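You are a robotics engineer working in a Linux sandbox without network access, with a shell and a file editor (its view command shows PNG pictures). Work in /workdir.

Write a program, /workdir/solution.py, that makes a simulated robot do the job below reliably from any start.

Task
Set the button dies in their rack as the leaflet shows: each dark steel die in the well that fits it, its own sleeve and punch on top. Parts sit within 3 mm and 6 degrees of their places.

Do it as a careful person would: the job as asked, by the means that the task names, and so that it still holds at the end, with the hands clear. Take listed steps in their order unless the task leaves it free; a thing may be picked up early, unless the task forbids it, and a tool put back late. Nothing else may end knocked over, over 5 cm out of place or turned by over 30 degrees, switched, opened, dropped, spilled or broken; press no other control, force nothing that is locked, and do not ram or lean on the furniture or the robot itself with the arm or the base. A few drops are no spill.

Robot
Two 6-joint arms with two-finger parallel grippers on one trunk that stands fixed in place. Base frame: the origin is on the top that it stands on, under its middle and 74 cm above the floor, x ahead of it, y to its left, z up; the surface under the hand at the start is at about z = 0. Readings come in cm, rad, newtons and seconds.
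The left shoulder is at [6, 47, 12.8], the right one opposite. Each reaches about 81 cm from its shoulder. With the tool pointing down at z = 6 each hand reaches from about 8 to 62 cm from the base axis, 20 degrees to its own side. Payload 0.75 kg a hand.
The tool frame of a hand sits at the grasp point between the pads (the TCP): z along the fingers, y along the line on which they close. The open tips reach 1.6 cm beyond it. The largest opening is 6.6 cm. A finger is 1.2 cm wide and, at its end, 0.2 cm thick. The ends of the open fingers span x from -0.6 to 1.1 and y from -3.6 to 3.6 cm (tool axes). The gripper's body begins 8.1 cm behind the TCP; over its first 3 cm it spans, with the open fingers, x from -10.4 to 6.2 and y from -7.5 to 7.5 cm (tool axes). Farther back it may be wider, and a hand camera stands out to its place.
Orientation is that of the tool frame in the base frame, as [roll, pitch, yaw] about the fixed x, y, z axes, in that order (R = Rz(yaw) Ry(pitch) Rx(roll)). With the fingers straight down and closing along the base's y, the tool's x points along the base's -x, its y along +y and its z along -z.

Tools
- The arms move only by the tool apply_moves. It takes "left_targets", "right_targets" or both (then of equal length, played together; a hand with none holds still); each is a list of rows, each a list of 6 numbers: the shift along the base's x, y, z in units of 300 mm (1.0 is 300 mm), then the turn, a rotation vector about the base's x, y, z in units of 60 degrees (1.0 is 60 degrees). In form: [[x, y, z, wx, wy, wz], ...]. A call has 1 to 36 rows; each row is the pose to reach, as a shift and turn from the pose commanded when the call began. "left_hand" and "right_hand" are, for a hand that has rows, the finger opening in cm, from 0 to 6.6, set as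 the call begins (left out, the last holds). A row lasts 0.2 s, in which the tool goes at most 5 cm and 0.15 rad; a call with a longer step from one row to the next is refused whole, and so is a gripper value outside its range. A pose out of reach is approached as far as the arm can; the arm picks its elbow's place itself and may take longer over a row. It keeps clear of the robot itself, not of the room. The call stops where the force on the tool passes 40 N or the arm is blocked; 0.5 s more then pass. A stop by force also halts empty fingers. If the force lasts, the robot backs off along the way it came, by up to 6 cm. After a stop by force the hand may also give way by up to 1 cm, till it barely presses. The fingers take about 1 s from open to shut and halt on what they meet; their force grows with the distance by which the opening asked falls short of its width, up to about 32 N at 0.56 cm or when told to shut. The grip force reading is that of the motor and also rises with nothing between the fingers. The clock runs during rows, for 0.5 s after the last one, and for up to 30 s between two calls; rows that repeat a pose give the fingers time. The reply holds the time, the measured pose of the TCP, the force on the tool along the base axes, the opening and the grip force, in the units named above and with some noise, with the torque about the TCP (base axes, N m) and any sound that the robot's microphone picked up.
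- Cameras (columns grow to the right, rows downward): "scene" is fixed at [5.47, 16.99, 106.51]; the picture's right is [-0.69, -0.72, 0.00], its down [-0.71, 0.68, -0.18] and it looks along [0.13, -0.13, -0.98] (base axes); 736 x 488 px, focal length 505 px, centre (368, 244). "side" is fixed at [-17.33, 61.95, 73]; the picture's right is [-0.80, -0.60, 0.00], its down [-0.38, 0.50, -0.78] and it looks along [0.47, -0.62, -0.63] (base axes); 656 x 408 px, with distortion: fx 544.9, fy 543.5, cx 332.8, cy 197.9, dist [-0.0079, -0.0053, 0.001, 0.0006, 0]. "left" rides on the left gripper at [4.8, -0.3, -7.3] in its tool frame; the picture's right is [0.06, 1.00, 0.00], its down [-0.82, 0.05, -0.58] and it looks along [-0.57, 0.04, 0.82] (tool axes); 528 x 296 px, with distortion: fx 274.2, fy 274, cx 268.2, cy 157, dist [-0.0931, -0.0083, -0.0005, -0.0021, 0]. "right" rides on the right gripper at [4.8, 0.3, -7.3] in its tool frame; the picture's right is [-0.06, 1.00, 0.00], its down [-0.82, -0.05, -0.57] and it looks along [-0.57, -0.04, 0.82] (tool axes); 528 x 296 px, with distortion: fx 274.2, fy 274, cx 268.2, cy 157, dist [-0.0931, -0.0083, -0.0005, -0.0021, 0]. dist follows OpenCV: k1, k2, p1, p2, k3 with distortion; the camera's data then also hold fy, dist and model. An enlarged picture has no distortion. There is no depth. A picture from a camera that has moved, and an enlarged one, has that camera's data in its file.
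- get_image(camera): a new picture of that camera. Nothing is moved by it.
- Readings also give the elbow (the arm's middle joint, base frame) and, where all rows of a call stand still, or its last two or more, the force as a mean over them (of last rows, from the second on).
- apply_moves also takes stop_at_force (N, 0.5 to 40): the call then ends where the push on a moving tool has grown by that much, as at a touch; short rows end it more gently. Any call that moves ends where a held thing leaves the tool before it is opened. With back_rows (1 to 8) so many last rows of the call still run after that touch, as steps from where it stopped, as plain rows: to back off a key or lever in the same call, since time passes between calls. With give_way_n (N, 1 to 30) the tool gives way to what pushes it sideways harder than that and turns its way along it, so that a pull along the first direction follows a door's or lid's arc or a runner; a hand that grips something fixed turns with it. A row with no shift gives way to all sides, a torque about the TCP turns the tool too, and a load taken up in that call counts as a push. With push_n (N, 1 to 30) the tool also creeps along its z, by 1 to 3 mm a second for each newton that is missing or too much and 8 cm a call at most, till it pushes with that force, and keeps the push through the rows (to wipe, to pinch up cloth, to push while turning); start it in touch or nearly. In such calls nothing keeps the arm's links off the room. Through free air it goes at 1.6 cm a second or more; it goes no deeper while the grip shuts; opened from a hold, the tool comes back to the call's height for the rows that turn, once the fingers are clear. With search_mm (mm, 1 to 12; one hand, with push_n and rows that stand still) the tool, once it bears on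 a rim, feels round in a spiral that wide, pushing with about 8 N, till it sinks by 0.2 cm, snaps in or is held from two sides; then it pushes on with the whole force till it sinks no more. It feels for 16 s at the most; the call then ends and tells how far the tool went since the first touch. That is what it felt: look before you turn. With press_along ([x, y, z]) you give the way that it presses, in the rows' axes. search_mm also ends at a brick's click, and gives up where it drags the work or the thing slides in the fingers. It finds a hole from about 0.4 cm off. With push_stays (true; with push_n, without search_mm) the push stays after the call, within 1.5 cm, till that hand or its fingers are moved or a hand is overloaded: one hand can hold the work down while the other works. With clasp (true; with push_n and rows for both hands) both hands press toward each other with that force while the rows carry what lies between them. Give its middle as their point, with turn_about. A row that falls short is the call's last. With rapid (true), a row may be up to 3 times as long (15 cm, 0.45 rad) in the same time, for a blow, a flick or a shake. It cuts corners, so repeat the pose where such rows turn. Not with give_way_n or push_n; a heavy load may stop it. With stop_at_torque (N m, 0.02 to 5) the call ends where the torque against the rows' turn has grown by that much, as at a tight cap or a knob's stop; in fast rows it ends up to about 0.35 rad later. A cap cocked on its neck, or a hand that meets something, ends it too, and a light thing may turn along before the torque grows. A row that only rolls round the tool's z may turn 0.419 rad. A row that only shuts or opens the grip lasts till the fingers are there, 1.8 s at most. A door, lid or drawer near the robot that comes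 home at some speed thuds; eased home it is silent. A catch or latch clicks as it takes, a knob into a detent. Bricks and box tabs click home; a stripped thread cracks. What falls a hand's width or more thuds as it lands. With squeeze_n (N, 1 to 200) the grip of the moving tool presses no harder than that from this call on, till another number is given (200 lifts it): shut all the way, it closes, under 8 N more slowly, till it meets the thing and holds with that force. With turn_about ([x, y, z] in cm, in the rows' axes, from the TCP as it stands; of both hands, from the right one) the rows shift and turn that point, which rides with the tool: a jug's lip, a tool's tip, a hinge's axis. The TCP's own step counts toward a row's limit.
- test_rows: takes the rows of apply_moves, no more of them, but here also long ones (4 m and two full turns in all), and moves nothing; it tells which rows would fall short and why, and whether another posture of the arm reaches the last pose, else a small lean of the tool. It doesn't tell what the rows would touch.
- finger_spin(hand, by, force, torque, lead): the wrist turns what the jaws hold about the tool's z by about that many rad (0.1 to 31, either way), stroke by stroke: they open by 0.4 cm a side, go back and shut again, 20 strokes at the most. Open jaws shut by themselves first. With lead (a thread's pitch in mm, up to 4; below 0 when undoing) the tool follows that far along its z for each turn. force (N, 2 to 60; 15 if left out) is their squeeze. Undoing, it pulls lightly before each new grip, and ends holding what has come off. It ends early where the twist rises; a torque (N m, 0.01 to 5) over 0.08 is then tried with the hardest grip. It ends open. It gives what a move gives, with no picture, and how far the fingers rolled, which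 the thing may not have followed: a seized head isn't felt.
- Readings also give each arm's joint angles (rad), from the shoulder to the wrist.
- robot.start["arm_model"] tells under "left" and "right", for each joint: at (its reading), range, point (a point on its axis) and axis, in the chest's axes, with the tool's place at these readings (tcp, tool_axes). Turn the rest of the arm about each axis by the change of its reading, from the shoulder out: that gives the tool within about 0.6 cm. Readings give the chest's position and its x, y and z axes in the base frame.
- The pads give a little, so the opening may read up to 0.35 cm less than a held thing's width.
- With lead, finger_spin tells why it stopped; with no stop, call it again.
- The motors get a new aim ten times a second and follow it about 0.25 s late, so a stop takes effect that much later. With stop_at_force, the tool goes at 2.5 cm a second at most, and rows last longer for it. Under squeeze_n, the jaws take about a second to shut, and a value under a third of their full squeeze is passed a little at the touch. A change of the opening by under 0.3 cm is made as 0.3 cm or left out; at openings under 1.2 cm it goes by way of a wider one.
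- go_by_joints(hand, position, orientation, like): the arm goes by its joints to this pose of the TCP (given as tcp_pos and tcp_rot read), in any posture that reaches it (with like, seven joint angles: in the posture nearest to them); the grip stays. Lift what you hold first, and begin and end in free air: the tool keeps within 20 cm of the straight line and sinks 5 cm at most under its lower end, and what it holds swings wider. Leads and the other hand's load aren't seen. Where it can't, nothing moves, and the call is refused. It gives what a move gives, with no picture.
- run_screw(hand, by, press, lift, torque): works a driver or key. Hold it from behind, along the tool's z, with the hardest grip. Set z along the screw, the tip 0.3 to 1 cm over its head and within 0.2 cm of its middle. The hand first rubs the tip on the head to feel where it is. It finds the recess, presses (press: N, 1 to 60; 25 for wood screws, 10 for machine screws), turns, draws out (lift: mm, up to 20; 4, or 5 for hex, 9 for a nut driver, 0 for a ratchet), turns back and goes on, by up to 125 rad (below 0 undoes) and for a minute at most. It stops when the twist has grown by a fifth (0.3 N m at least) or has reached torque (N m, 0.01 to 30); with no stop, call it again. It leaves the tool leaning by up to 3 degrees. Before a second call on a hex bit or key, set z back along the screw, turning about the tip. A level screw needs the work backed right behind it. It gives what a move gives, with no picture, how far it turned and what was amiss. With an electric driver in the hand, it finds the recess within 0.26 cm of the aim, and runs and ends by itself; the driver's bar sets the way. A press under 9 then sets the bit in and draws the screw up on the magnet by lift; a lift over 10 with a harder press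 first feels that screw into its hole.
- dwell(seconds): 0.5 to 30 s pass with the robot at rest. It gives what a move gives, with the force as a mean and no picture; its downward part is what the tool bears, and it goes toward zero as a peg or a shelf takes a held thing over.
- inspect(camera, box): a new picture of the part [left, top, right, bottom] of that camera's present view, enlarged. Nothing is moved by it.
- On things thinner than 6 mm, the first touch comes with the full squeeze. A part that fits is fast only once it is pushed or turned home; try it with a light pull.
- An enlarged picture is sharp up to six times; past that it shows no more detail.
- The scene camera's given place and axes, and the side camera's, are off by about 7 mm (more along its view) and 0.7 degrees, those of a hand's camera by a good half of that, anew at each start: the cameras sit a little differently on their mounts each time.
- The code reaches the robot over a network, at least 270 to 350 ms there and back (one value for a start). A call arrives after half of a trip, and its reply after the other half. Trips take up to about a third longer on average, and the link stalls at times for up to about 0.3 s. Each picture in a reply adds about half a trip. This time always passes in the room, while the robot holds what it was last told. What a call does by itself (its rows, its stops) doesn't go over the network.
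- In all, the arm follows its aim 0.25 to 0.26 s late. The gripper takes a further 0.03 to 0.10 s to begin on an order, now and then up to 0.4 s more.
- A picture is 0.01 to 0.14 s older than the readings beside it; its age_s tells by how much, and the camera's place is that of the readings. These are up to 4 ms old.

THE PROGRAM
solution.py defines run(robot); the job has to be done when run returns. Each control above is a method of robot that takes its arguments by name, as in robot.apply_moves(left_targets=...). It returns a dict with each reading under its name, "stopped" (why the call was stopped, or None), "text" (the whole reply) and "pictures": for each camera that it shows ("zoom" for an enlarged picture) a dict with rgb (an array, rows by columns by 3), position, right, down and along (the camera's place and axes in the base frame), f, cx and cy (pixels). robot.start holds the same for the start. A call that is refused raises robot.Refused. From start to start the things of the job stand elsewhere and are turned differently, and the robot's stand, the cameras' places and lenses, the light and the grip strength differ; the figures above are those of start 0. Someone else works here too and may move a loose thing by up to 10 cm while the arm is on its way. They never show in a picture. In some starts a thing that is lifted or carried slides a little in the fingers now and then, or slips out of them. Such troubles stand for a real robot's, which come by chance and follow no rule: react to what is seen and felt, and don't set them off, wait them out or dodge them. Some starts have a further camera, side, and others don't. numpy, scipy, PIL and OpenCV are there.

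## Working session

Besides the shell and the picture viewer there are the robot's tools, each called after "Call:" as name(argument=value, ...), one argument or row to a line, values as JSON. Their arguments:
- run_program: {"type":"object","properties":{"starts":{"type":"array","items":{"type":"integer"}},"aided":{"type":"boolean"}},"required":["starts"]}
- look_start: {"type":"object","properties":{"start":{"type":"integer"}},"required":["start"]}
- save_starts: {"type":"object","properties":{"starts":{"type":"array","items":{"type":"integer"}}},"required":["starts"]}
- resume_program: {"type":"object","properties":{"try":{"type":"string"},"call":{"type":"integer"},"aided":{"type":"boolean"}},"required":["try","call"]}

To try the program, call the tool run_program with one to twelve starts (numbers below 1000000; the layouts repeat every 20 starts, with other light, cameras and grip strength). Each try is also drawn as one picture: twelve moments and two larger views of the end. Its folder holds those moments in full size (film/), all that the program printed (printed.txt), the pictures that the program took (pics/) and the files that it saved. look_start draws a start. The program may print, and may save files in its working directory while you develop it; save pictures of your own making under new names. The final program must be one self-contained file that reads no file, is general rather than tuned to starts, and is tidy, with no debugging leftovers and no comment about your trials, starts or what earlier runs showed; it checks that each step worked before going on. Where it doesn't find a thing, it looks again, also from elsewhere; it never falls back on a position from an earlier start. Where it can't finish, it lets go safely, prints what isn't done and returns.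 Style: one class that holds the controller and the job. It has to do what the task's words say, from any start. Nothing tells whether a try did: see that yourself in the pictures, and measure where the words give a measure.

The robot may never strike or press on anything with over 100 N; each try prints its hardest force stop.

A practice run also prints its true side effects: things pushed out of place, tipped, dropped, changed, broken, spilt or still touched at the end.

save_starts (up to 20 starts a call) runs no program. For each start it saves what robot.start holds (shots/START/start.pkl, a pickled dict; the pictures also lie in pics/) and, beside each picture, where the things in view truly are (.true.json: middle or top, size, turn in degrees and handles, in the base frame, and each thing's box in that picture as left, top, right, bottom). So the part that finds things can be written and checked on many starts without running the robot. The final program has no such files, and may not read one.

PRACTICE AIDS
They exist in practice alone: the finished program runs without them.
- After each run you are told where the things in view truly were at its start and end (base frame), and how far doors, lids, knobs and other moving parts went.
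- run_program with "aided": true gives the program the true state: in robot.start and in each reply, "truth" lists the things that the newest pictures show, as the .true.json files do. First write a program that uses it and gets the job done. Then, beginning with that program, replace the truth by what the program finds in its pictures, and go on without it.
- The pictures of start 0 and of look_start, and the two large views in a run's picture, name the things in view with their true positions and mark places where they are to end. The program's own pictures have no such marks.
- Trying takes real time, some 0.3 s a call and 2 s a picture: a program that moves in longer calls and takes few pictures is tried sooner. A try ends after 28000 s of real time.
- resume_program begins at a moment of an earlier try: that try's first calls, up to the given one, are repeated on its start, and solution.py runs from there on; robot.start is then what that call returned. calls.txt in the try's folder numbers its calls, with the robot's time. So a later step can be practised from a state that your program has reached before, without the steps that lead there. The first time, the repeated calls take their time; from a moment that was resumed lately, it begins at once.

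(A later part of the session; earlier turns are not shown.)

```bash
cd /workdir; python3 -c "
import json,glob
for s in range(20):
    th={}
    for f in glob.glob(f'shots/{s}/pics/*.true.json'):
        for t in json.load(open(f))['things']: th[t['name']]=t
    print('=== start',s,len(th))
    for n,t in th.items(): print('  %-20s'%n,t['centre'],t['size'],t['yaw'],'TILT %s'%t['tilt'] if t['tilt'] else '',t['foot_top_z'], {k:v for k,v in t.items() if k not in('name','centre','size','yaw','tilt','foot_top_z','box')} or '')
"
```

```text
=== start 0 16
  tiny button die      [28.2, 15.7, 2.9] [2.6, 2.6, 3.3] 60.0  [1.2, 4.5] 
  tiny die sleeve      [21.0, -1.6, 2.4] [2.6, 2.6, 2.4] -63.0  [1.2, 3.6] 
  tiny die punch       [41.9, -23.5, 2.6] [2.2, 2.2, 2.8] 84.0  [1.2, 4.0] 
  small button die     [31.0, -29.9, 2.9] [3.1, 3.1, 3.3] -74.0  [1.2, 4.5] 
  small die sleeve     [27.7, 28.6, 2.4] [3.1, 3.1, 2.4] 61.0  [1.2, 3.6] 
  small die punch      [37.3, -22.3, 2.6] [2.7, 2.7, 2.8] -116.0  [1.2, 4.0] 
  medium button die    [21.2, 29.1, 2.9] [3.6, 3.6, 3.3] -15.0  [1.2, 4.5] 
  medium die sleeve    [31.8, -35.5, 2.4] [3.6, 3.6, 2.4] -69.0  [1.2, 3.6] 
  medium die punch     [41.9, 15.0, 2.6] [3.2, 3.2, 2.8] -105.0  [1.2, 4.0] 
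  large button die     [22.3, 16.8, 2.9] [4.1, 4.1, 3.3] -168.0  [1.2, 4.5] 
  large die sleeve     [22.9, -27.8, 2.4] [4.1, 4.1, 2.4] 113.0  [1.2, 3.6] 
  large die punch      [37.1, 38.0, 1.8] [3.7, 3.7, 2.8] 176.0 TILT 90 [-0.3, 3.9] 
  giant button die     [30.0, -21.4, 2.9] [4.6, 4.6, 3.3] -90.0  [1.2, 4.5] 
  giant die sleeve     [34.2, 22.2, 2.4] [4.6, 4.6, 2.4] -15.0  [1.2, 3.6] 
  giant die punch      [20.7, -19.7, 2.6] [4.2, 4.2, 2.8] 87.0  [1.2, 4.0] 
  die rack             [30.0, -2.0, 2.3] [29.0, 8.6, 2.2] -90.0  [1.2, 3.4] 
=== start 1 16
  tiny button die      [22.8, 15.5, 2.9] [2.6, 2.6, 3.3] 86.0  [1.2, 4.5] 
  tiny die sleeve      [21.8, 11.1, 2.4] [2.6, 2.6, 2.4] -168.0  [1.2, 3.6] 
  tiny die punch       [23.1, 1.6, 2.6] [2.2, 2.2, 2.8] 106.0  [1.2, 4.0] 
  small button die     [45.0, -29.8, 1.6] [3.1, 3.1, 3.3] 92.0 TILT 90 [-0.4, 3.5] 
  small die sleeve     [26.5, 27.2, 2.4] [3.1, 3.1, 2.4] -178.0  [1.2, 3.6] 
  small die punch      [38.1, -22.3, 2.6] [2.7, 2.7, 2.8] 159.0  [1.2, 4.0] 
  medium button die    [20.6, 23.6, 2.9] [3.6, 3.6, 3.3] 5.0  [1.2, 4.5] 
  medium die sleeve    [32.0, -36.1, 2.4] [3.6, 3.6, 2.4] -176.0  [1.2, 3.6] 
  medium die punch     [31.0, 15.5, 2.6] [3.2, 3.2, 2.8] 97.0  [1.2, 4.0] 
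  large button die     [40.4, 1.5, 2.9] [4.1, 4.1, 3.3] 178.0  [1.2, 4.5] 
  large die sleeve     [31.5, -28.5, 2.4] [4.1, 4.1, 2.4] -107.0  [1.2, 3.6] 
  large die punch      [37.6, 32.7, 2.6] [3.7, 3.7, 2.8] -164.0  [1.2, 4.0] 
  giant button die     [21.0, -19.4, 2.9] [4.6, 4.6, 3.3] -152.0  [1.2, 4.5] 
  giant die sleeve     [29.4, 33.2, 2.4] [4.6, 4.6, 2.4] 107.0  [1.2, 3.6] 
  giant die punch      [40.7, -36.0, 2.6] [4.2, 4.2, 2.8] 88.0  [1.2, 4.0] 
  die rack             [30.0, -2.0, 2.3] [29.0, 8.6, 2.2] -90.0  [1.2, 3.4] 
=== start 2 16
  tiny button die      [42.0, 17.3, 2.9] [2.6, 2.6, 3.3] -116.0  [1.2, 4.5] 
  tiny die sleeve      [22.1, 11.6, 2.4] [2.6, 2.6, 2.4] 27.0  [1.2, 3.6] 
  tiny die punch       [25.1, -18.5, 2.6] [2.2, 2.2, 2.8] 110.0  [1.2, 4.0] 
  small button die     [45.9, -29.5, 1.5] [3.1, 3.1, 3.3] 93.0 TILT 90 [-0.5, 3.6] 
  small die sleeve     [21.0, 41.6, 1.6] [3.1, 3.1, 2.4] -5.0 TILT 90 [-0.6, 3.7] 
  small die punch      [21.1, 16.9, 2.6] [2.7, 2.7, 2.8] 45.0  [1.2, 4.0] 
  medium button die    [27.8, 34.7, 2.9] [3.6, 3.6, 3.3] -52.0  [1.2, 4.5] 
  medium die sleeve    [33.4, -29.6, 2.4] [3.6, 3.6, 2.4] 136.0  [1.2, 3.6] 
  medium die punch     [39.4, -6.4, 2.6] [3.2, 3.2, 2.8] 69.0  [1.2, 4.0] 
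  large button die     [41.9, 5.3, 2.9] [4.1, 4.1, 3.3] 96.0  [1.2, 4.5] 
  large die sleeve     [20.2, -5.1, 2.4] [4.1, 4.1, 2.4] -98.0  [1.2, 3.6] 
  large die punch      [33.9, 36.0, 2.6] [3.7, 3.7, 2.8] -74.0  [1.2, 4.0] 
  giant button die     [31.4, -16.0, 2.9] [4.6, 4.6, 3.3] 81.0  [1.2, 4.5] 
  giant die sleeve     [22.4, 25.8, 2.4] [4.6, 4.6, 2.4] -35.0  [1.2, 3.6] 
  giant die punch      [20.1, -27.5, 2.6] [4.2, 4.2, 2.8] 84.0  [1.2, 4.0] 
  die rack             [30.0, 3.0, 2.3] [29.0, 8.6, 2.2] -90.0  [1.2, 3.4] 
=== start 3 16
  tiny button die      [24.2, 18.3, 2.9] [2.6, 2.6, 3.3] 73.0  [1.2, 4.5] 
  tiny die sleeve      [36.0, 9.4, 2.4] [2.6, 2.6, 2.4] -139.0  [1.2, 3.6] 
  tiny die punch       [33.8, -15.1, 2.6] [2.2, 2.2, 2.8] 77.0  [1.2, 4.0] 
  small button die     [40.6, -15.9, 1.9] [3.1, 3.1, 3.3] -28.0 TILT 75 [-0.2, 4.0] 
  small die sleeve     [15.1, 16.6, 2.4] [3.1, 3.1, 2.4] 4.0  [1.2, 3.6] 
  small die punch      [34.3, -10.0, 2.6] [2.7, 2.7, 2.8] -90.0  [1.2, 4.0] 
  medium button die    [21.9, 30.9, 2.9] [3.6, 3.6, 3.3] -9.0  [1.2, 4.5] 
  medium die sleeve    [22.3, -34.6, 2.4] [3.6, 3.6, 2.4] 84.0  [1.2, 3.6] 
  medium die punch     [30.8, 16.2, 2.6] [3.2, 3.2, 2.8] -166.0  [1.2, 4.0] 
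  large button die     [37.1, 0.6, 2.9] [4.1, 4.1, 3.3] -16.0  [1.2, 4.5] 
  large die sleeve     [22.8, -28.7, 2.4] [4.1, 4.1, 2.4] 14.0  [1.2, 3.6] 
  large die punch      [15.9, 26.4, 2.6] [3.7, 3.7, 2.8] 88.0  [1.2, 4.0] 
  giant button die     [19.8, -20.7, 2.9] [4.6, 4.6, 3.3] -96.0  [1.2, 4.5] 
  giant die sleeve     [32.3, 28.1, 2.4] [4.6, 4.6, 2.4] -18.0  [1.2, 3.6] 
  giant die punch      [15.7, -31.5, 2.6] [4.2, 4.2, 2.8] 77.0  [1.2, 4.0] 
  die rack             [25.0, -2.0, 2.3] [29.0, 8.6, 2.2] -90.0  [1.2, 3.4] 
=== start 4 16
  tiny button die      [35.3, 6.9, 2.9] [2.6, 2.6, 3.3] -32.0  [1.2, 4.5] 
  tiny die sleeve      [36.7, -14.0, 2.4] [2.6, 2.6, 2.4] -95.0  [1.2, 3.6] 
  tiny die punch       [39.0, -6.6, 1.1] [2.2, 2.2, 2.8] 100.0 TILT 92 [-0.3, 2.5] 
  small button die     [33.4, -32.0, 2.9] [3.1, 3.1, 3.3] -113.0  [1.2, 4.5] 
  small die sleeve     [22.0, 31.8, 2.4] [3.1, 3.1, 2.4] -112.0  [1.2, 3.6] 
  small die punch      [28.1, 16.6, 2.6] [2.7, 2.7, 2.8] 32.0  [1.2, 4.0] 
  medium button die    [16.5, 25.5, 2.9] [3.6, 3.6, 3.3] 1.0  [1.2, 4.5] 
  medium die sleeve    [34.6, -25.1, 2.4] [3.6, 3.6, 2.4] 6.0  [1.2, 3.6] 
  medium die punch     [35.1, 14.1, 2.6] [3.2, 3.2, 2.8] -88.0  [1.2, 4.0] 
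  large button die     [36.8, 0.9, 2.9] [4.1, 4.1, 3.3] -172.0  [1.2, 4.5] 
  large die sleeve     [16.0, -10.4, 2.4] [4.1, 4.1, 2.4] -35.0  [1.2, 3.6] 
  large die punch      [34.7, 37.4, 1.8] [3.7, 3.7, 2.8] -160.0 TILT 77 [-1.0, 4.5] 
  giant button die     [20.8, -21.5, 2.9] [4.6, 4.6, 3.3] -173.0  [1.2, 4.5] 
  giant die sleeve     [27.6, 23.4, 2.4] [4.6, 4.6, 2.4] -25.0  [1.2, 3.6] 
  giant die punch      [19.0, -30.2, 2.6] [4.2, 4.2, 2.8] -37.0  [1.2, 4.0] 
  die rack             [25.0, -2.0, 2.3] [29.0, 8.6, 2.2] -90.0  [1.2, 3.4] 
=== start 5 16
  tiny button die      [44.4, 10.2, 2.9] [2.6, 2.6, 3.3] -167.0  [1.2, 4.5] 
  tiny die sleeve      [26.0, 2.2, 2.4] [2.6, 2.6, 2.4] 71.0  [1.2, 3.6] 
  tiny die punch       [46.9, -9.2, 2.6] [2.2, 2.2, 2.8] 31.0  [1.2, 4.0] 
  small button die     [44.7, -32.8, 2.9] [3.1, 3.1, 3.3] 101.0  [1.2, 4.5] 
  small die sleeve     [44.7, 17.9, 2.4] [3.1, 3.1, 2.4] 28.0  [1.2, 3.6] 
  small die punch      [37.8, -27.2, 2.6] [2.7, 2.7, 2.8] 112.0  [1.2, 4.0] 
  medium button die    [38.3, 19.8, 2.9] [3.6, 3.6, 3.3] 164.0  [1.2, 4.5] 
  medium die sleeve    [25.6, -31.2, 2.4] [3.6, 3.6, 2.4] -91.0  [1.2, 3.6] 
  medium die punch     [26.8, -7.6, 2.6] [3.2, 3.2, 2.8] -40.0  [1.2, 4.0] 
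  large button die     [44.7, 2.9, 2.9] [4.1, 4.1, 3.3] -174.0  [1.2, 4.5] 
  large die sleeve     [29.0, -40.1, 2.4] [4.1, 4.1, 2.4] -26.0  [1.2, 3.6] 
  large die punch      [47.5, 32.2, 1.8] [3.7, 3.7, 2.8] 178.0 TILT 90 [-0.3, 3.9] 
  giant button die     [32.0, -27.7, 2.9] [4.6, 4.6, 3.3] -100.0  [1.2, 4.5] 
  giant die sleeve     [27.7, 15.7, 2.4] [4.6, 4.6, 2.4] -97.0  [1.2, 3.6] 
  giant die punch      [47.2, -39.6, 2.6] [4.2, 4.2, 2.8] -149.0  [1.2, 4.0] 
  die rack             [35.0, -7.0, 2.3] [29.0, 8.6, 2.2] -90.0  [1.2, 3.4] 
=== start 6 16
  tiny button die      [44.7, -2.8, 1.3] [2.6, 2.6, 3.3] -90.0 TILT 90 [-0.5, 3.1] 
  tiny die sleeve      [22.4, -13.0, 2.4] [2.6, 2.6, 2.4] 120.0  [1.2, 3.6] 
  tiny die punch       [37.9, 16.1, 2.6] [2.2, 2.2, 2.8] -137.0  [1.2, 4.0] 
  small button die     [45.3, -9.1, 1.9] [3.1, 3.1, 3.3] 86.0 TILT 72 [-0.2, 4.1] 
  small die sleeve     [43.8, 14.3, 1.8] [3.1, 3.1, 2.4] 102.0 TILT 33 [-0.2, 3.8] 
  small die punch      [37.4, -7.0, 2.6] [2.7, 2.7, 2.8] 6.0  [1.2, 4.0] 
  medium button die    [29.5, 33.6, 2.9] [3.6, 3.6, 3.3] -176.0  [1.2, 4.5] 
  medium die sleeve    [26.9, -30.0, 2.4] [3.6, 3.6, 2.4] -172.0  [1.2, 3.6] 
  medium die punch     [22.3, 11.0, 2.6] [3.2, 3.2, 2.8] -112.0  [1.2, 4.0] 
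  large button die     [35.2, 24.9, 2.9] [4.1, 4.1, 3.3] 109.0  [1.2, 4.5] 
  large die sleeve     [30.2, -20.7, 2.4] [4.1, 4.1, 2.4] 127.0  [1.2, 3.6] 
  large die punch      [27.1, 26.1, 2.6] [3.7, 3.7, 2.8] 23.0  [1.2, 4.0] 
  giant button die     [41.3, -16.0, 2.9] [4.6, 4.6, 3.3] -140.0  [1.2, 4.5] 
  giant die sleeve     [20.7, 19.9, 2.4] [4.6, 4.6, 2.4] -97.0  [1.2, 3.6] 
  giant die punch      [39.0, -27.1, 2.6] [4.2, 4.2, 2.8] -88.0  [1.2, 4.0] 
  die rack             [30.0, 3.0, 2.3] [29.0, 8.6, 2.2] -90.0  [1.2, 3.4] 
=== start 7 16
  tiny button die      [25.7, 18.5, 2.9] [2.6, 2.6, 3.3] 148.0  [1.2, 4.5] 
  tiny die sleeve      [32.6, 8.8, 2.4] [2.6, 2.6, 2.4] 34.0  [1.2, 3.6] 
  tiny die punch       [17.8, -19.7, 2.6] [2.2, 2.2, 2.8] -160.0  [1.2, 4.0] 
  small button die     [34.5, -27.0, 2.9] [3.1, 3.1, 3.3] 178.0  [1.2, 4.5] 
  small die sleeve     [13.7, 36.3, 1.6] [3.1, 3.1, 2.4] 2.0 TILT 90 [-0.6, 3.7] 
  small die punch      [35.4, -12.4, 2.6] [2.7, 2.7, 2.8] -173.0  [1.2, 4.0] 
  medium button die    [23.8, 36.8, 1.8] [3.6, 3.6, 3.3] 176.0 TILT 90 [0.0, 3.7] 
  medium die sleeve    [17.5, -29.2, 2.4] [3.6, 3.6, 2.4] 45.0  [1.2, 3.6] 
  medium die punch     [17.1, 8.6, 2.6] [3.2, 3.2, 2.8] 2.0  [1.2, 4.0] 
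  large button die     [34.3, -2.0, 2.9] [4.1, 4.1, 3.3] -90.0  [1.2, 4.5] 
  large die sleeve     [23.5, -36.2, 2.4] [4.1, 4.1, 2.4] 90.0  [1.2, 3.6] 
  large die punch      [16.3, 23.0, 2.6] [3.7, 3.7, 2.8] -132.0  [1.2, 4.0] 
  giant button die     [25.0, -21.4, 2.9] [4.6, 4.6, 3.3] -90.0  [1.2, 4.5] 
  giant die sleeve     [35.6, 21.7, 2.4] [4.6, 4.6, 2.4] -123.0  [1.2, 3.6] 
  giant die punch      [33.0, -35.0, 2.6] [4.2, 4.2, 2.8] -90.0  [1.2, 4.0] 
  die rack             [25.0, -2.0, 2.3] [29.0, 8.6, 2.2] -90.0  [1.2, 3.4] 
=== start 8 16
  tiny button die      [21.5, 12.1, 2.9] [2.6, 2.6, 3.3] -52.0  [1.2, 4.5] 
  tiny die sleeve      [41.6, 18.6, 2.4] [2.6, 2.6, 2.4] 65.0  [1.2, 3.6] 
  tiny die punch       [41.1, -7.1, 2.6] [2.2, 2.2, 2.8] 29.0  [1.2, 4.0] 
  small button die     [20.8, -15.2, 2.9] [3.1, 3.1, 3.3] 17.0  [1.2, 4.5] 
  small die sleeve     [23.1, 46.8, 1.5] [3.1, 3.1, 2.4] -5.0 TILT 90 [-0.4, 3.4] 
  small die punch      [44.2, 9.1, 1.3] [2.7, 2.7, 2.8] -93.0 TILT 90 [-0.2, 2.9] 
  medium button die    [20.8, 18.6, 2.9] [3.6, 3.6, 3.3] -139.0  [1.2, 4.5] 
  medium die sleeve    [32.7, -24.8, 2.4] [3.6, 3.6, 2.4] -90.0  [1.2, 3.6] 
  medium die punch     [41.0, 28.7, 2.6] [3.2, 3.2, 2.8] 75.0  [1.2, 4.0] 
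  large button die     [38.9, 5.7, 2.9] [4.1, 4.1, 3.3] 180.0  [1.2, 4.5] 
  large die sleeve     [28.2, -18.2, 2.4] [4.1, 4.1, 2.4] 170.0  [1.2, 3.6] 
  large die punch      [30.7, 35.9, 2.6] [3.7, 3.7, 2.8] 160.0  [1.2, 4.0] 
  giant button die     [30.0, -11.4, 2.9] [4.6, 4.6, 3.3] -90.0  [1.2, 4.5] 
  giant die sleeve     [20.3, 28.3, 2.4] [4.6, 4.6, 2.4] -169.0  [1.2, 3.6] 
  giant die punch      [41.3, -17.3, 2.6] [4.2, 4.2, 2.8] 137.0  [1.2, 4.0] 
  die rack             [30.0, 8.0, 2.3] [29.0, 8.6, 2.2] -90.0  [1.2, 3.4] 
=== start 9 16
  tiny button die      [22.8, 13.4, 2.9] [2.6, 2.6, 3.3] -174.0  [1.2, 4.5] 
  tiny die sleeve      [38.7, 1.4, 2.4] [2.6, 2.6, 2.4] -102.0  [1.2, 3.6] 
  tiny die punch       [44.1, 4.9, 1.1] [2.2, 2.2, 2.8] -35.0 TILT 77 [-0.5, 2.6] 
  small button die     [29.3, -36.5, 2.9] [3.1, 3.1, 3.3] -17.0  [1.2, 4.5] 
  small die sleeve     [27.9, 33.6, 2.4] [3.1, 3.1, 2.4] 125.0  [1.2, 3.6] 
  small die punch      [22.9, -17.0, 2.6] [2.7, 2.7, 2.8] -8.0  [1.2, 4.0] 
  medium button die    [21.2, 32.9, 2.9] [3.6, 3.6, 3.3] -148.0  [1.2, 4.5] 
  medium die sleeve    [24.4, -27.6, 2.4] [3.6, 3.6, 2.4] 168.0  [1.2, 3.6] 
  medium die punch     [31.7, 18.3, 2.6] [3.2, 3.2, 2.8] 146.0  [1.2, 4.0] 
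  large button die     [40.3, -10.1, 2.9] [4.1, 4.1, 3.3] -21.0  [1.2, 4.5] 
  large die sleeve     [30.0, -28.2, 2.4] [4.1, 4.1, 2.4] -90.0  [1.2, 3.6] 
  large die punch      [29.4, 24.7, 2.6] [3.7, 3.7, 2.8] -38.0  [1.2, 4.0] 
  giant button die     [30.0, -21.4, 2.9] [4.6, 4.6, 3.3] -90.0  [1.2, 4.5] 
  giant die sleeve     [41.1, 27.8, 2.4] [4.6, 4.6, 2.4] 86.0  [1.2, 3.6] 
  giant die punch      [38.1, -29.4, 2.6] [4.2, 4.2, 2.8] -126.0  [1.2, 4.0] 
  die rack             [30.0, -2.0, 2.3] [29.0, 8.6, 2.2] -90.0  [1.2, 3.4] 
=== start 10 16
  tiny button die      [24.1, 18.2, 2.9] [2.6, 2.6, 3.3] 91.0  [1.2, 4.5] 
  tiny die sleeve      [41.6, 15.1, 2.4] [2.6, 2.6, 2.4] 170.0  [1.2, 3.6] 
  tiny die punch       [40.7, -8.4, 2.6] [2.2, 2.2, 2.8] -162.0  [1.2, 4.0] 
  small button die     [38.0, -28.2, 2.9] [3.1, 3.1, 3.3] -90.0  [1.2, 4.5] 
  small die sleeve     [23.9, 24.6, 2.4] [3.1, 3.1, 2.4] -39.0  [1.2, 3.6] 
  small die punch      [39.1, -13.2, 2.6] [2.7, 2.7, 2.8] -169.0  [1.2, 4.0] 
  medium button die    [36.2, 31.8, 2.9] [3.6, 3.6, 3.3] 14.0  [1.2, 4.5] 
  medium die sleeve    [23.3, -33.4, 2.4] [3.6, 3.6, 2.4] -19.0  [1.2, 3.6] 
  medium die punch     [34.5, 17.9, 2.6] [3.2, 3.2, 2.8] 82.0  [1.2, 4.0] 
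  large button die     [41.9, -21.7, 2.9] [4.1, 4.1, 3.3] 118.0  [1.2, 4.5] 
  large die sleeve     [30.0, -28.2, 2.4] [4.1, 4.1, 2.4] -90.0  [1.2, 3.6] 
  large die punch      [21.0, 31.0, 2.6] [3.7, 3.7, 2.8] 50.0  [1.2, 4.0] 
  giant button die     [30.0, -21.4, 2.9] [4.6, 4.6, 3.3] -90.0  [1.2, 4.5] 
  giant die sleeve     [20.5, 0.9, 2.4] [4.6, 4.6, 2.4] -79.0  [1.2, 3.6] 
  giant die punch      [29.2, -36.0, 2.6] [4.2, 4.2, 2.8] -87.0  [1.2, 4.0] 
  die rack             [30.0, -2.0, 2.3] [29.0, 8.6, 2.2] -90.0  [1.2, 3.4] 
=== start 11 16
  tiny button die      [46.7, 21.9, 2.9] [2.6, 2.6, 3.3] 9.0  [1.2, 4.5] 
  tiny die sleeve      [43.6, 2.4, 2.4] [2.6, 2.6, 2.4] 175.0  [1.2, 3.6] 
  tiny die punch       [28.1, -2.4, 2.6] [2.2, 2.2, 2.8] -13.0  [1.2, 4.0] 
  small button die     [27.2, -19.1, 2.9] [3.1, 3.1, 3.3] -57.0  [1.2, 4.5] 
  small die sleeve     [25.6, 24.5, 2.4] [3.1, 3.1, 2.4] -114.0  [1.2, 3.6] 
  small die punch      [27.1, -6.9, 2.6] [2.7, 2.7, 2.8] -109.0  [1.2, 4.0] 
  medium button die    [30.1, 32.6, 2.9] [3.6, 3.6, 3.3] -116.0  [1.2, 4.5] 
  medium die sleeve    [42.0, -19.4, 2.4] [3.6, 3.6, 2.4] -176.0  [1.2, 3.6] 
  medium die punch     [49.1, 16.6, 1.6] [3.2, 3.2, 2.8] -134.0 TILT 77 [-0.6, 3.7] 
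  large button die     [44.3, 8.0, 2.9] [4.1, 4.1, 3.3] -90.0  [1.2, 4.5] 
  large die sleeve     [35.0, -18.2, 2.4] [4.1, 4.1, 2.4] -90.0  [1.2, 3.6] 
  large die punch      [29.5, 40.5, 2.6] [3.7, 3.7, 2.8] -26.0  [1.2, 4.0] 
  giant button die     [35.0, -11.4, 2.9] [4.6, 4.6, 3.3] -90.0  [1.2, 4.5] 
  giant die sleeve     [45.9, 38.1, 2.4] [4.6, 4.6, 2.4] 42.0  [1.2, 3.6] 
  giant die punch      [43.0, -25.0, 2.6] [4.2, 4.2, 2.8] -90.0  [1.2, 4.0] 
  die rack             [35.0, 8.0, 2.3] [29.0, 8.6, 2.2] -90.0  [1.2, 3.4] 
=== start 12 16
  tiny button die      [16.6, 16.6, 2.9] [2.6, 2.6, 3.3] 10.0  [1.2, 4.5] 
  tiny die sleeve      [40.0, -16.9, 1.3] [2.6, 2.6, 2.4] -90.0 TILT 90 [-0.3, 2.9] 
  tiny die punch       [28.9, -21.7, 2.6] [2.2, 2.2, 2.8] 31.0  [1.2, 4.0] 
  small button die     [36.8, -29.6, 2.9] [3.1, 3.1, 3.3] 151.0  [1.2, 4.5] 
  small die sleeve     [19.1, 22.7, 2.4] [3.1, 3.1, 2.4] 34.0  [1.2, 3.6] 
  small die punch      [35.1, -7.6, 2.6] [2.7, 2.7, 2.8] 147.0  [1.2, 4.0] 
  medium button die    [23.8, 33.1, 2.9] [3.6, 3.6, 3.3] -110.0  [1.2, 4.5] 
  medium die sleeve    [35.7, -35.7, 2.4] [3.6, 3.6, 2.4] 108.0  [1.2, 3.6] 
  medium die punch     [35.8, 8.9, 2.6] [3.2, 3.2, 2.8] 151.0  [1.2, 4.0] 
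  large button die     [34.6, 0.4, 2.9] [4.1, 4.1, 3.3] 3.0  [1.2, 4.5] 
  large die sleeve     [25.0, -28.2, 2.4] [4.1, 4.1, 2.4] -90.0  [1.2, 3.6] 
  large die punch      [30.6, 36.4, 1.8] [3.7, 3.7, 2.8] 3.0 TILT 90 [-0.3, 3.9] 
  giant button die     [16.1, -16.9, 2.9] [4.6, 4.6, 3.3] -149.0  [1.2, 4.5] 
  giant die sleeve     [33.0, 24.2, 2.4] [4.6, 4.6, 2.4] -90.0  [1.2, 3.6] 
  giant die punch      [17.3, -30.9, 2.6] [4.2, 4.2, 2.8] 77.0  [1.2, 4.0] 
  die rack             [25.0, -2.0, 2.3] [29.0, 8.6, 2.2] -90.0  [1.2, 3.4] 
=== start 13 16
  tiny button die      [46.1, -4.7, 2.9] [2.6, 2.6, 3.3] -85.0  [1.2, 4.5] 
  tiny die sleeve      [45.6, 3.2, 2.4] [2.6, 2.6, 2.4] 14.0  [1.2, 3.6] 
  tiny die punch       [46.0, -27.2, 2.6] [2.2, 2.2, 2.8] -166.0  [1.2, 4.0] 
  small button die     [41.0, -33.2, 2.9] [3.1, 3.1, 3.3] 176.0  [1.2, 4.5] 
  small die sleeve     [25.7, -3.4, 2.4] [3.1, 3.1, 2.4] -65.0  [1.2, 3.6] 
  small die punch      [48.9, -12.7, 1.3] [2.7, 2.7, 2.8] 78.0 TILT 77 [-0.9, 3.5] 
  medium button die    [27.5, 32.4, 1.8] [3.6, 3.6, 3.3] 1.0 TILT 90 [-0.2, 3.8] 
  medium die sleeve    [31.9, -41.0, 2.4] [3.6, 3.6, 2.4] 12.0  [1.2, 3.6] 
  medium die punch     [27.4, 4.1, 2.6] [3.2, 3.2, 2.8] 171.0  [1.2, 4.0] 
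  large button die     [45.6, 11.1, 2.9] [4.1, 4.1, 3.3] -68.0  [1.2, 4.5] 
  large die sleeve     [27.4, -34.5, 2.4] [4.1, 4.1, 2.4] 66.0  [1.2, 3.6] 
  large die punch      [47.1, 28.2, 2.6] [3.7, 3.7, 2.8] 121.0  [1.2, 4.0] 
  giant button die     [29.5, -26.4, 2.9] [4.6, 4.6, 3.3] 8.0  [1.2, 4.5] 
  giant die sleeve     [28.6, 21.0, 2.4] [4.6, 4.6, 2.4] 151.0  [1.2, 3.6] 
  giant die punch      [43.0, -40.0, 2.6] [4.2, 4.2, 2.8] -90.0  [1.2, 4.0] 
  die rack             [35.0, -7.0, 2.3] [29.0, 8.6, 2.2] -90.0  [1.2, 3.4] 
=== start 14 16
  tiny button die      [38.3, 22.8, 2.9] [2.6, 2.6, 3.3] 56.0  [1.2, 4.5] 
  tiny die sleeve      [44.8, -9.9, 2.4] [2.6, 2.6, 2.4] 86.0  [1.2, 3.6] 
  tiny die punch       [43.0, -16.4, 2.6] [2.2, 2.2, 2.8] -90.0  [1.2, 4.0] 
  small button die     [39.9, -22.7, 2.9] [3.1, 3.1, 3.3] 77.0  [1.2, 4.5] 
  small die sleeve     [29.1, 29.1, 2.4] [3.1, 3.1, 2.4] 82.0  [1.2, 3.6] 
  small die punch      [44.3, -5.0, 2.6] [2.7, 2.7, 2.8] -90.0  [1.2, 4.0] 
  medium button die    [25.7, 14.7, 2.9] [3.6, 3.6, 3.3] 103.0  [1.2, 4.5] 
  medium die sleeve    [40.2, -30.3, 2.4] [3.6, 3.6, 2.4] 170.0  [1.2, 3.6] 
  medium die punch     [43.6, 19.5, 2.6] [3.2, 3.2, 2.8] 159.0  [1.2, 4.0] 
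  large button die     [46.5, 6.4, 2.9] [4.1, 4.1, 3.3] -146.0  [1.2, 4.5] 
  large die sleeve     [46.4, -30.9, 2.4] [4.1, 4.1, 2.4] 61.0  [1.2, 3.6] 
  large die punch      [31.9, 40.6, 1.8] [3.7, 3.7, 2.8] 179.0 TILT 77 [-0.6, 4.2] 
  giant button die     [35.0, -16.4, 2.9] [4.6, 4.6, 3.3] -90.0  [1.2, 4.5] 
  giant die sleeve     [42.0, 40.1, 2.0] [4.6, 4.6, 2.4] -31.0 TILT 25 [-0.4, 4.5] 
  giant die punch      [28.5, -26.5, 2.6] [4.2, 4.2, 2.8] -154.0  [1.2, 4.0] 
  die rack             [35.0, 3.0, 2.3] [29.0, 8.6, 2.2] -90.0  [1.2, 3.4] 
=== start 15 16
  tiny button die      [47.0, 13.9, 2.9] [2.6, 2.6, 3.3] 29.0  [1.2, 4.5] 
  tiny die sleeve      [46.7, 8.2, 2.4] [2.6, 2.6, 2.4] 97.0  [1.2, 3.6] 
  tiny die punch       [46.0, -4.5, 2.6] [2.2, 2.2, 2.8] -50.0  [1.2, 4.0] 
  small button die     [43.6, -14.4, 2.9] [3.1, 3.1, 3.3] -36.0  [1.2, 4.5] 
  small die sleeve     [30.5, 40.0, 2.4] [3.1, 3.1, 2.4] -177.0  [1.2, 3.6] 
  small die punch      [43.2, 3.2, 2.6] [2.7, 2.7, 2.8] -89.0  [1.2, 4.0] 
  medium button die    [25.5, 37.6, 2.9] [3.6, 3.6, 3.3] -14.0  [1.2, 4.5] 
  medium die sleeve    [38.9, -24.2, 2.4] [3.6, 3.6, 2.4] -54.0  [1.2, 3.6] 
  medium die punch     [27.2, 8.1, 2.6] [3.2, 3.2, 2.8] -169.0  [1.2, 4.0] 
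  large button die     [27.7, 29.6, 2.9] [4.1, 4.1, 3.3] -105.0  [1.2, 4.5] 
  large die sleeve     [26.2, -22.4, 2.4] [4.1, 4.1, 2.4] 33.0  [1.2, 3.6] 
  large die punch      [46.8, 30.9, 2.6] [3.7, 3.7, 2.8] -106.0  [1.2, 4.0] 
  giant button die     [28.1, -13.6, 2.9] [4.6, 4.6, 3.3] 121.0  [1.2, 4.5] 
  giant die sleeve     [38.3, 34.1, 2.4] [4.6, 4.6, 2.4] -12.0  [1.2, 3.6] 
  giant die punch      [50.1, -25.2, 2.0] [4.2, 4.2, 2.8] -94.0 TILT 79 [-1.1, 5.1] 
  die rack             [35.0, 8.0, 2.3] [29.0, 8.6, 2.2] -90.0  [1.2, 3.4] 
=== start 16 16
  tiny button die      [26.5, 18.4, 2.9] [2.6, 2.6, 3.3] 64.0  [1.2, 4.5] 
  tiny die sleeve      [27.2, 5.5, 2.4] [2.6, 2.6, 2.4] -16.0  [1.2, 3.6] 
  tiny die punch       [42.6, -15.7, 2.6] [2.2, 2.2, 2.8] 167.0  [1.2, 4.0] 
  small button die     [43.0, -28.2, 2.9] [3.1, 3.1, 3.3] -90.0  [1.2, 4.5] 
  small die sleeve     [34.5, 22.8, 2.4] [3.1, 3.1, 2.4] 122.0  [1.2, 3.6] 
  small die punch      [44.0, 17.8, 2.6] [2.7, 2.7, 2.8] 73.0  [1.2, 4.0] 
  medium button die    [25.5, 24.1, 2.9] [3.6, 3.6, 3.3] -93.0  [1.2, 4.5] 
  medium die sleeve    [34.4, -30.5, 2.4] [3.6, 3.6, 2.4] 135.0  [1.2, 3.6] 
  medium die punch     [43.1, 9.5, 2.6] [3.2, 3.2, 2.8] -14.0  [1.2, 4.0] 
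  large button die     [44.3, -2.0, 2.9] [4.1, 4.1, 3.3] -90.0  [1.2, 4.5] 
  large die sleeve     [25.7, -26.2, 2.4] [4.1, 4.1, 2.4] -79.0  [1.2, 3.6] 
  large die punch      [50.5, 34.1, 1.8] [3.7, 3.7, 2.8] -33.0 TILT 77 [-0.6, 4.2] 
  giant button die     [35.0, -21.4, 2.9] [4.6, 4.6, 3.3] -90.0  [1.2, 4.5] 
  giant die sleeve     [31.1, 30.4, 2.4] [4.6, 4.6, 2.4] 156.0  [1.2, 3.6] 
  giant die punch      [46.8, -34.2, 2.6] [4.2, 4.2, 2.8] -141.0  [1.2, 4.0] 
  die rack             [35.0, -2.0, 2.3] [29.0, 8.6, 2.2] -90.0  [1.2, 3.4] 
=== start 17 16
  tiny button die      [40.6, 7.0, 2.9] [2.6, 2.6, 3.3] -53.0  [1.2, 4.5] 
  tiny die sleeve      [22.8, -10.2, 2.4] [2.6, 2.6, 2.4] -161.0  [1.2, 3.6] 
  tiny die punch       [22.2, -21.1, 2.6] [2.2, 2.2, 2.8] -93.0  [1.2, 4.0] 
  small button die     [22.0, -26.1, 2.9] [3.1, 3.1, 3.3] 117.0  [1.2, 4.5] 
  small die sleeve     [25.3, 31.0, 2.4] [3.1, 3.1, 2.4] 127.0  [1.2, 3.6] 
  small die punch      [40.3, 0.0, 2.6] [2.7, 2.7, 2.8] -120.0  [1.2, 4.0] 
  medium button die    [38.9, 33.2, 2.9] [3.6, 3.6, 3.3] -38.0  [1.2, 4.5] 
  medium die sleeve    [20.1, -32.4, 2.4] [3.6, 3.6, 2.4] 166.0  [1.2, 3.6] 
  medium die punch     [38.0, 17.4, 2.6] [3.2, 3.2, 2.8] -90.0  [1.2, 4.0] 
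  large button die     [21.2, -1.5, 2.9] [4.1, 4.1, 3.3] -142.0  [1.2, 4.5] 
  large die sleeve     [38.7, -27.3, 2.4] [4.1, 4.1, 2.4] 3.0  [1.2, 3.6] 
  large die punch      [23.5, 20.5, 2.6] [3.7, 3.7, 2.8] 42.0  [1.2, 4.0] 
  giant button die     [30.0, -21.4, 2.9] [4.6, 4.6, 3.3] -90.0  [1.2, 4.5] 
  giant die sleeve     [32.5, 32.2, 2.4] [4.6, 4.6, 2.4] -5.0  [1.2, 3.6] 
  giant die punch      [38.0, -35.0, 2.6] [4.2, 4.2, 2.8] -90.0  [1.2, 4.0] 
  die rack             [30.0, -2.0, 2.3] [29.0, 8.6, 2.2] -90.0  [1.2, 3.4] 
=== start 18 16
  tiny button die      [41.8, 17.5, 2.9] [2.6, 2.6, 3.3] -74.0  [1.2, 4.5] 
  tiny die sleeve      [37.5, -0.9, 2.4] [2.6, 2.6, 2.4] -68.0  [1.2, 3.6] 
  tiny die punch       [38.1, -7.2, 2.6] [2.2, 2.2, 2.8] 107.0  [1.2, 4.0] 
  small button die     [38.4, -26.7, 2.9] [3.1, 3.1, 3.3] 86.0  [1.2, 4.5] 
  small die sleeve     [20.2, 9.9, 2.4] [3.1, 3.1, 2.4] -86.0  [1.2, 3.6] 
  small die punch      [33.5, -21.8, 2.6] [2.7, 2.7, 2.8] -33.0  [1.2, 4.0] 
  medium button die    [40.5, 23.7, 2.9] [3.6, 3.6, 3.3] 165.0  [1.2, 4.5] 
  medium die sleeve    [21.3, -32.9, 2.4] [3.6, 3.6, 2.4] 107.0  [1.2, 3.6] 
  medium die punch     [21.4, 19.7, 2.6] [3.2, 3.2, 2.8] 141.0  [1.2, 4.0] 
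  large button die     [38.9, 11.2, 2.9] [4.1, 4.1, 3.3] -90.0  [1.2, 4.5] 
  large die sleeve     [21.0, -23.6, 2.4] [4.1, 4.1, 2.4] 128.0  [1.2, 3.6] 
  large die punch      [36.9, 33.4, 2.6] [3.7, 3.7, 2.8] -157.0  [1.2, 4.0] 
  giant button die     [21.4, 2.9, 2.9] [4.6, 4.6, 3.3] -76.0  [1.2, 4.5] 
  giant die sleeve     [20.3, 29.1, 2.4] [4.6, 4.6, 2.4] -76.0  [1.2, 3.6] 
  giant die punch      [30.3, -34.9, 2.6] [4.2, 4.2, 2.8] -70.0  [1.2, 4.0] 
  die rack             [30.0, -2.0, 2.3] [29.0, 8.6, 2.2] -90.0  [1.2, 3.4] 
=== start 19 16
  tiny button die      [35.0, 22.4, 2.9] [2.6, 2.6, 3.3] -90.0  [1.2, 4.5] 
  tiny die sleeve      [26.7, -6.5, 2.4] [2.6, 2.6, 2.4] -36.0  [1.2, 3.6] 
  tiny die punch       [45.2, -4.1, 2.6] [2.2, 2.2, 2.8] -93.0  [1.2, 4.0] 
  small button die     [29.1, -28.5, 2.9] [3.1, 3.1, 3.3] 97.0  [1.2, 4.5] 
  small die sleeve     [41.3, 42.2, 1.5] [3.1, 3.1, 2.4] -6.0 TILT 90 [-0.7, 3.7] 
  small die punch      [27.4, 5.1, 2.6] [2.7, 2.7, 2.8] -152.0  [1.2, 4.0] 
  medium button die    [28.9, 25.8, 2.9] [3.6, 3.6, 3.3] 40.0  [1.2, 4.5] 
  medium die sleeve    [45.0, -19.3, 2.4] [3.6, 3.6, 2.4] 56.0  [1.2, 3.6] 
  medium die punch     [43.7, 20.8, 2.6] [3.2, 3.2, 2.8] 175.0  [1.2, 4.0] 
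  large button die     [44.1, 11.6, 2.9] [4.1, 4.1, 3.3] 80.0  [1.2, 4.5] 
  large die sleeve     [36.2, -26.3, 2.4] [4.1, 4.1, 2.4] 35.0  [1.2, 3.6] 
  large die punch      [28.4, 37.4, 2.6] [3.7, 3.7, 2.8] -145.0  [1.2, 4.0] 
  giant button die     [33.7, -18.6, 2.9] [4.6, 4.6, 3.3] 31.0  [1.2, 4.5] 
  giant die sleeve     [47.0, 31.1, 2.4] [4.6, 4.6, 2.4] 119.0  [1.2, 3.6] 
  giant die punch      [25.8, -22.0, 2.6] [4.2, 4.2, 2.8] 45.0  [1.2, 4.0] 
  die rack             [35.0, 3.0, 2.3] [29.0, 8.6, 2.2] -90.0  [1.2, 3.4] 
```

```bash
cd /workdir; mkdir -p view; python3 -c "
import cv2,numpy as np
for k in range(5):
    ims=[cv2.imread(f'shots/{s}/pics/000_scene.png') for s in range(4*k,4*k+4)]
    print([i.shape for i in ims])
    H=max(i.shape[0] for i in ims);W=max(i.shape[1] for i in ims)
    ims=[cv2.copyMakeBorder(i,0,H-i.shape[0],0,W-i.shape[1],0) for i in ims]
    cv2.imwrite(f'view/scenes{k}.png',np.vstack([np.hstack(ims[:2]),np.hstack(ims[2:])]))
"
```

```text
[(488, 736, 3), (488, 736, 3), (488, 736, 3), (488, 736, 3)]
[(488, 736, 3), (488, 736, 3), (488, 736, 3), (488, 736, 3)]
[(488, 736, 3), (488, 736, 3), (488, 736, 3), (488, 736, 3)]
[(488, 736, 3), (488, 736, 3), (488, 736, 3), (488, 736, 3)]
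[(488, 736, 3), (488, 736, 3), (488, 736, 3), (488, 736, 3)]
```

View /workdir/view/scenes0.png

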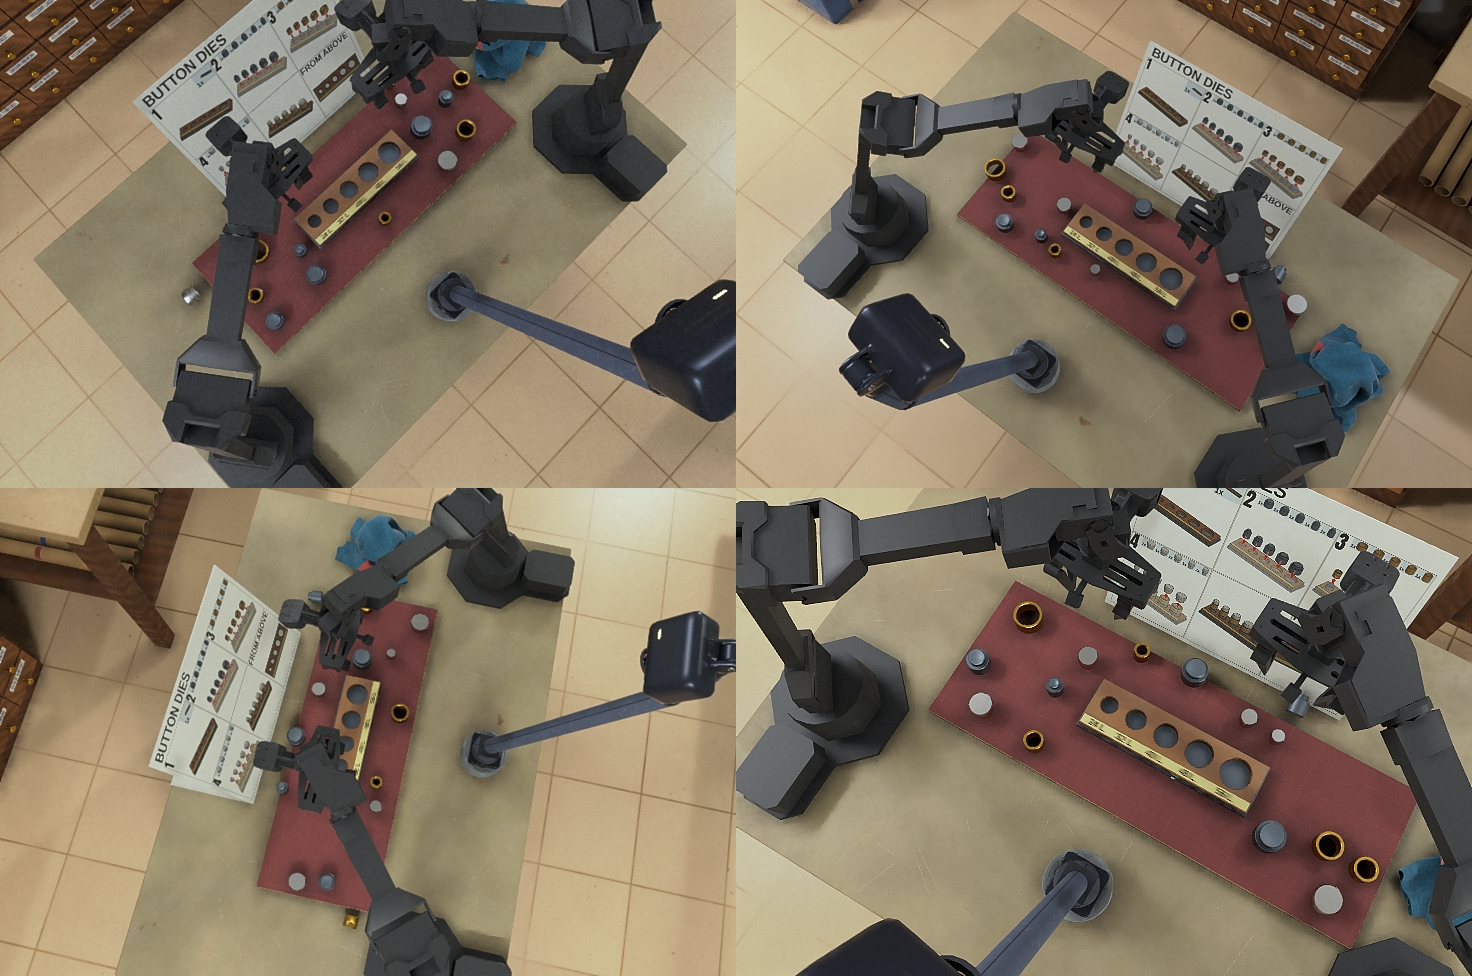

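View /workdir/view/scenes1.png

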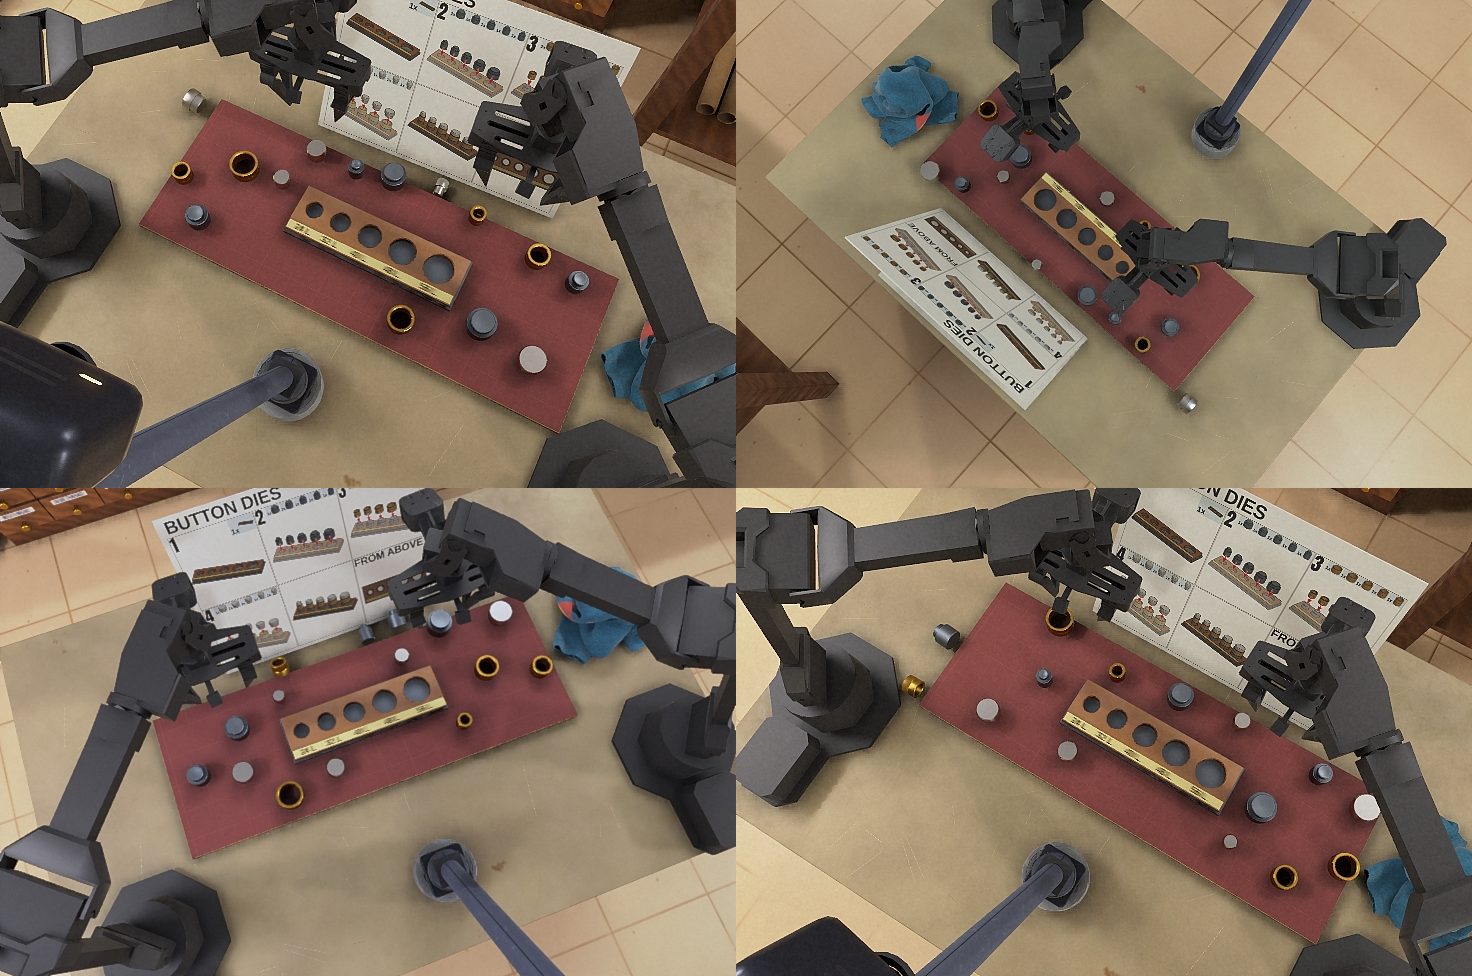

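Call:
look_start(
  start=6,
)

```text
time_s: 0.0
left_tcp_pos: [35.12, 22.61, 22.85]
left_tcp_rot: [3.133, -0.011, 3.138]
left_force: [-0.1, -0.1, -0.7]
left_ft_torque: [0.01, 0.03, 0.02]
left_width: 6.59
left_grip_force: 0.1
left_joint angles: [0.696, 0.077, 0.0, 1.475, 0.0, 1.604, 0.693]
left_elbow: [12.3, 41.68, 42.3]
right_tcp_pos: [33.75, -10.43, 25.44]
right_tcp_rot: [-3.128, -0.011, -3.14]
right_force: [-0.6, -0.7, -0.3]
right_ft_torque: [0.0, 0.0, -0.01]
right_width: 6.59
right_grip_force: 0.1
right_joint angles: [0.922, 0.4, 0.0, 0.927, 0.0, 1.833, 0.918]
right_elbow: [16.29, -33.4, 38.1]
chest position: [-0.01, 0.01, 12.81]
chest axes: [[1.0, -0.0004, 0.0], [0.0004, 1.0, 0.0], [0.0, 0.0, 1.0]]
pictures: runs/002_start6/pics/000_scene.png, runs/002_start6/pics/000_right.png, runs/002_start6/pics/000_left.png, runs/002_start6/pics/000_side.png
```

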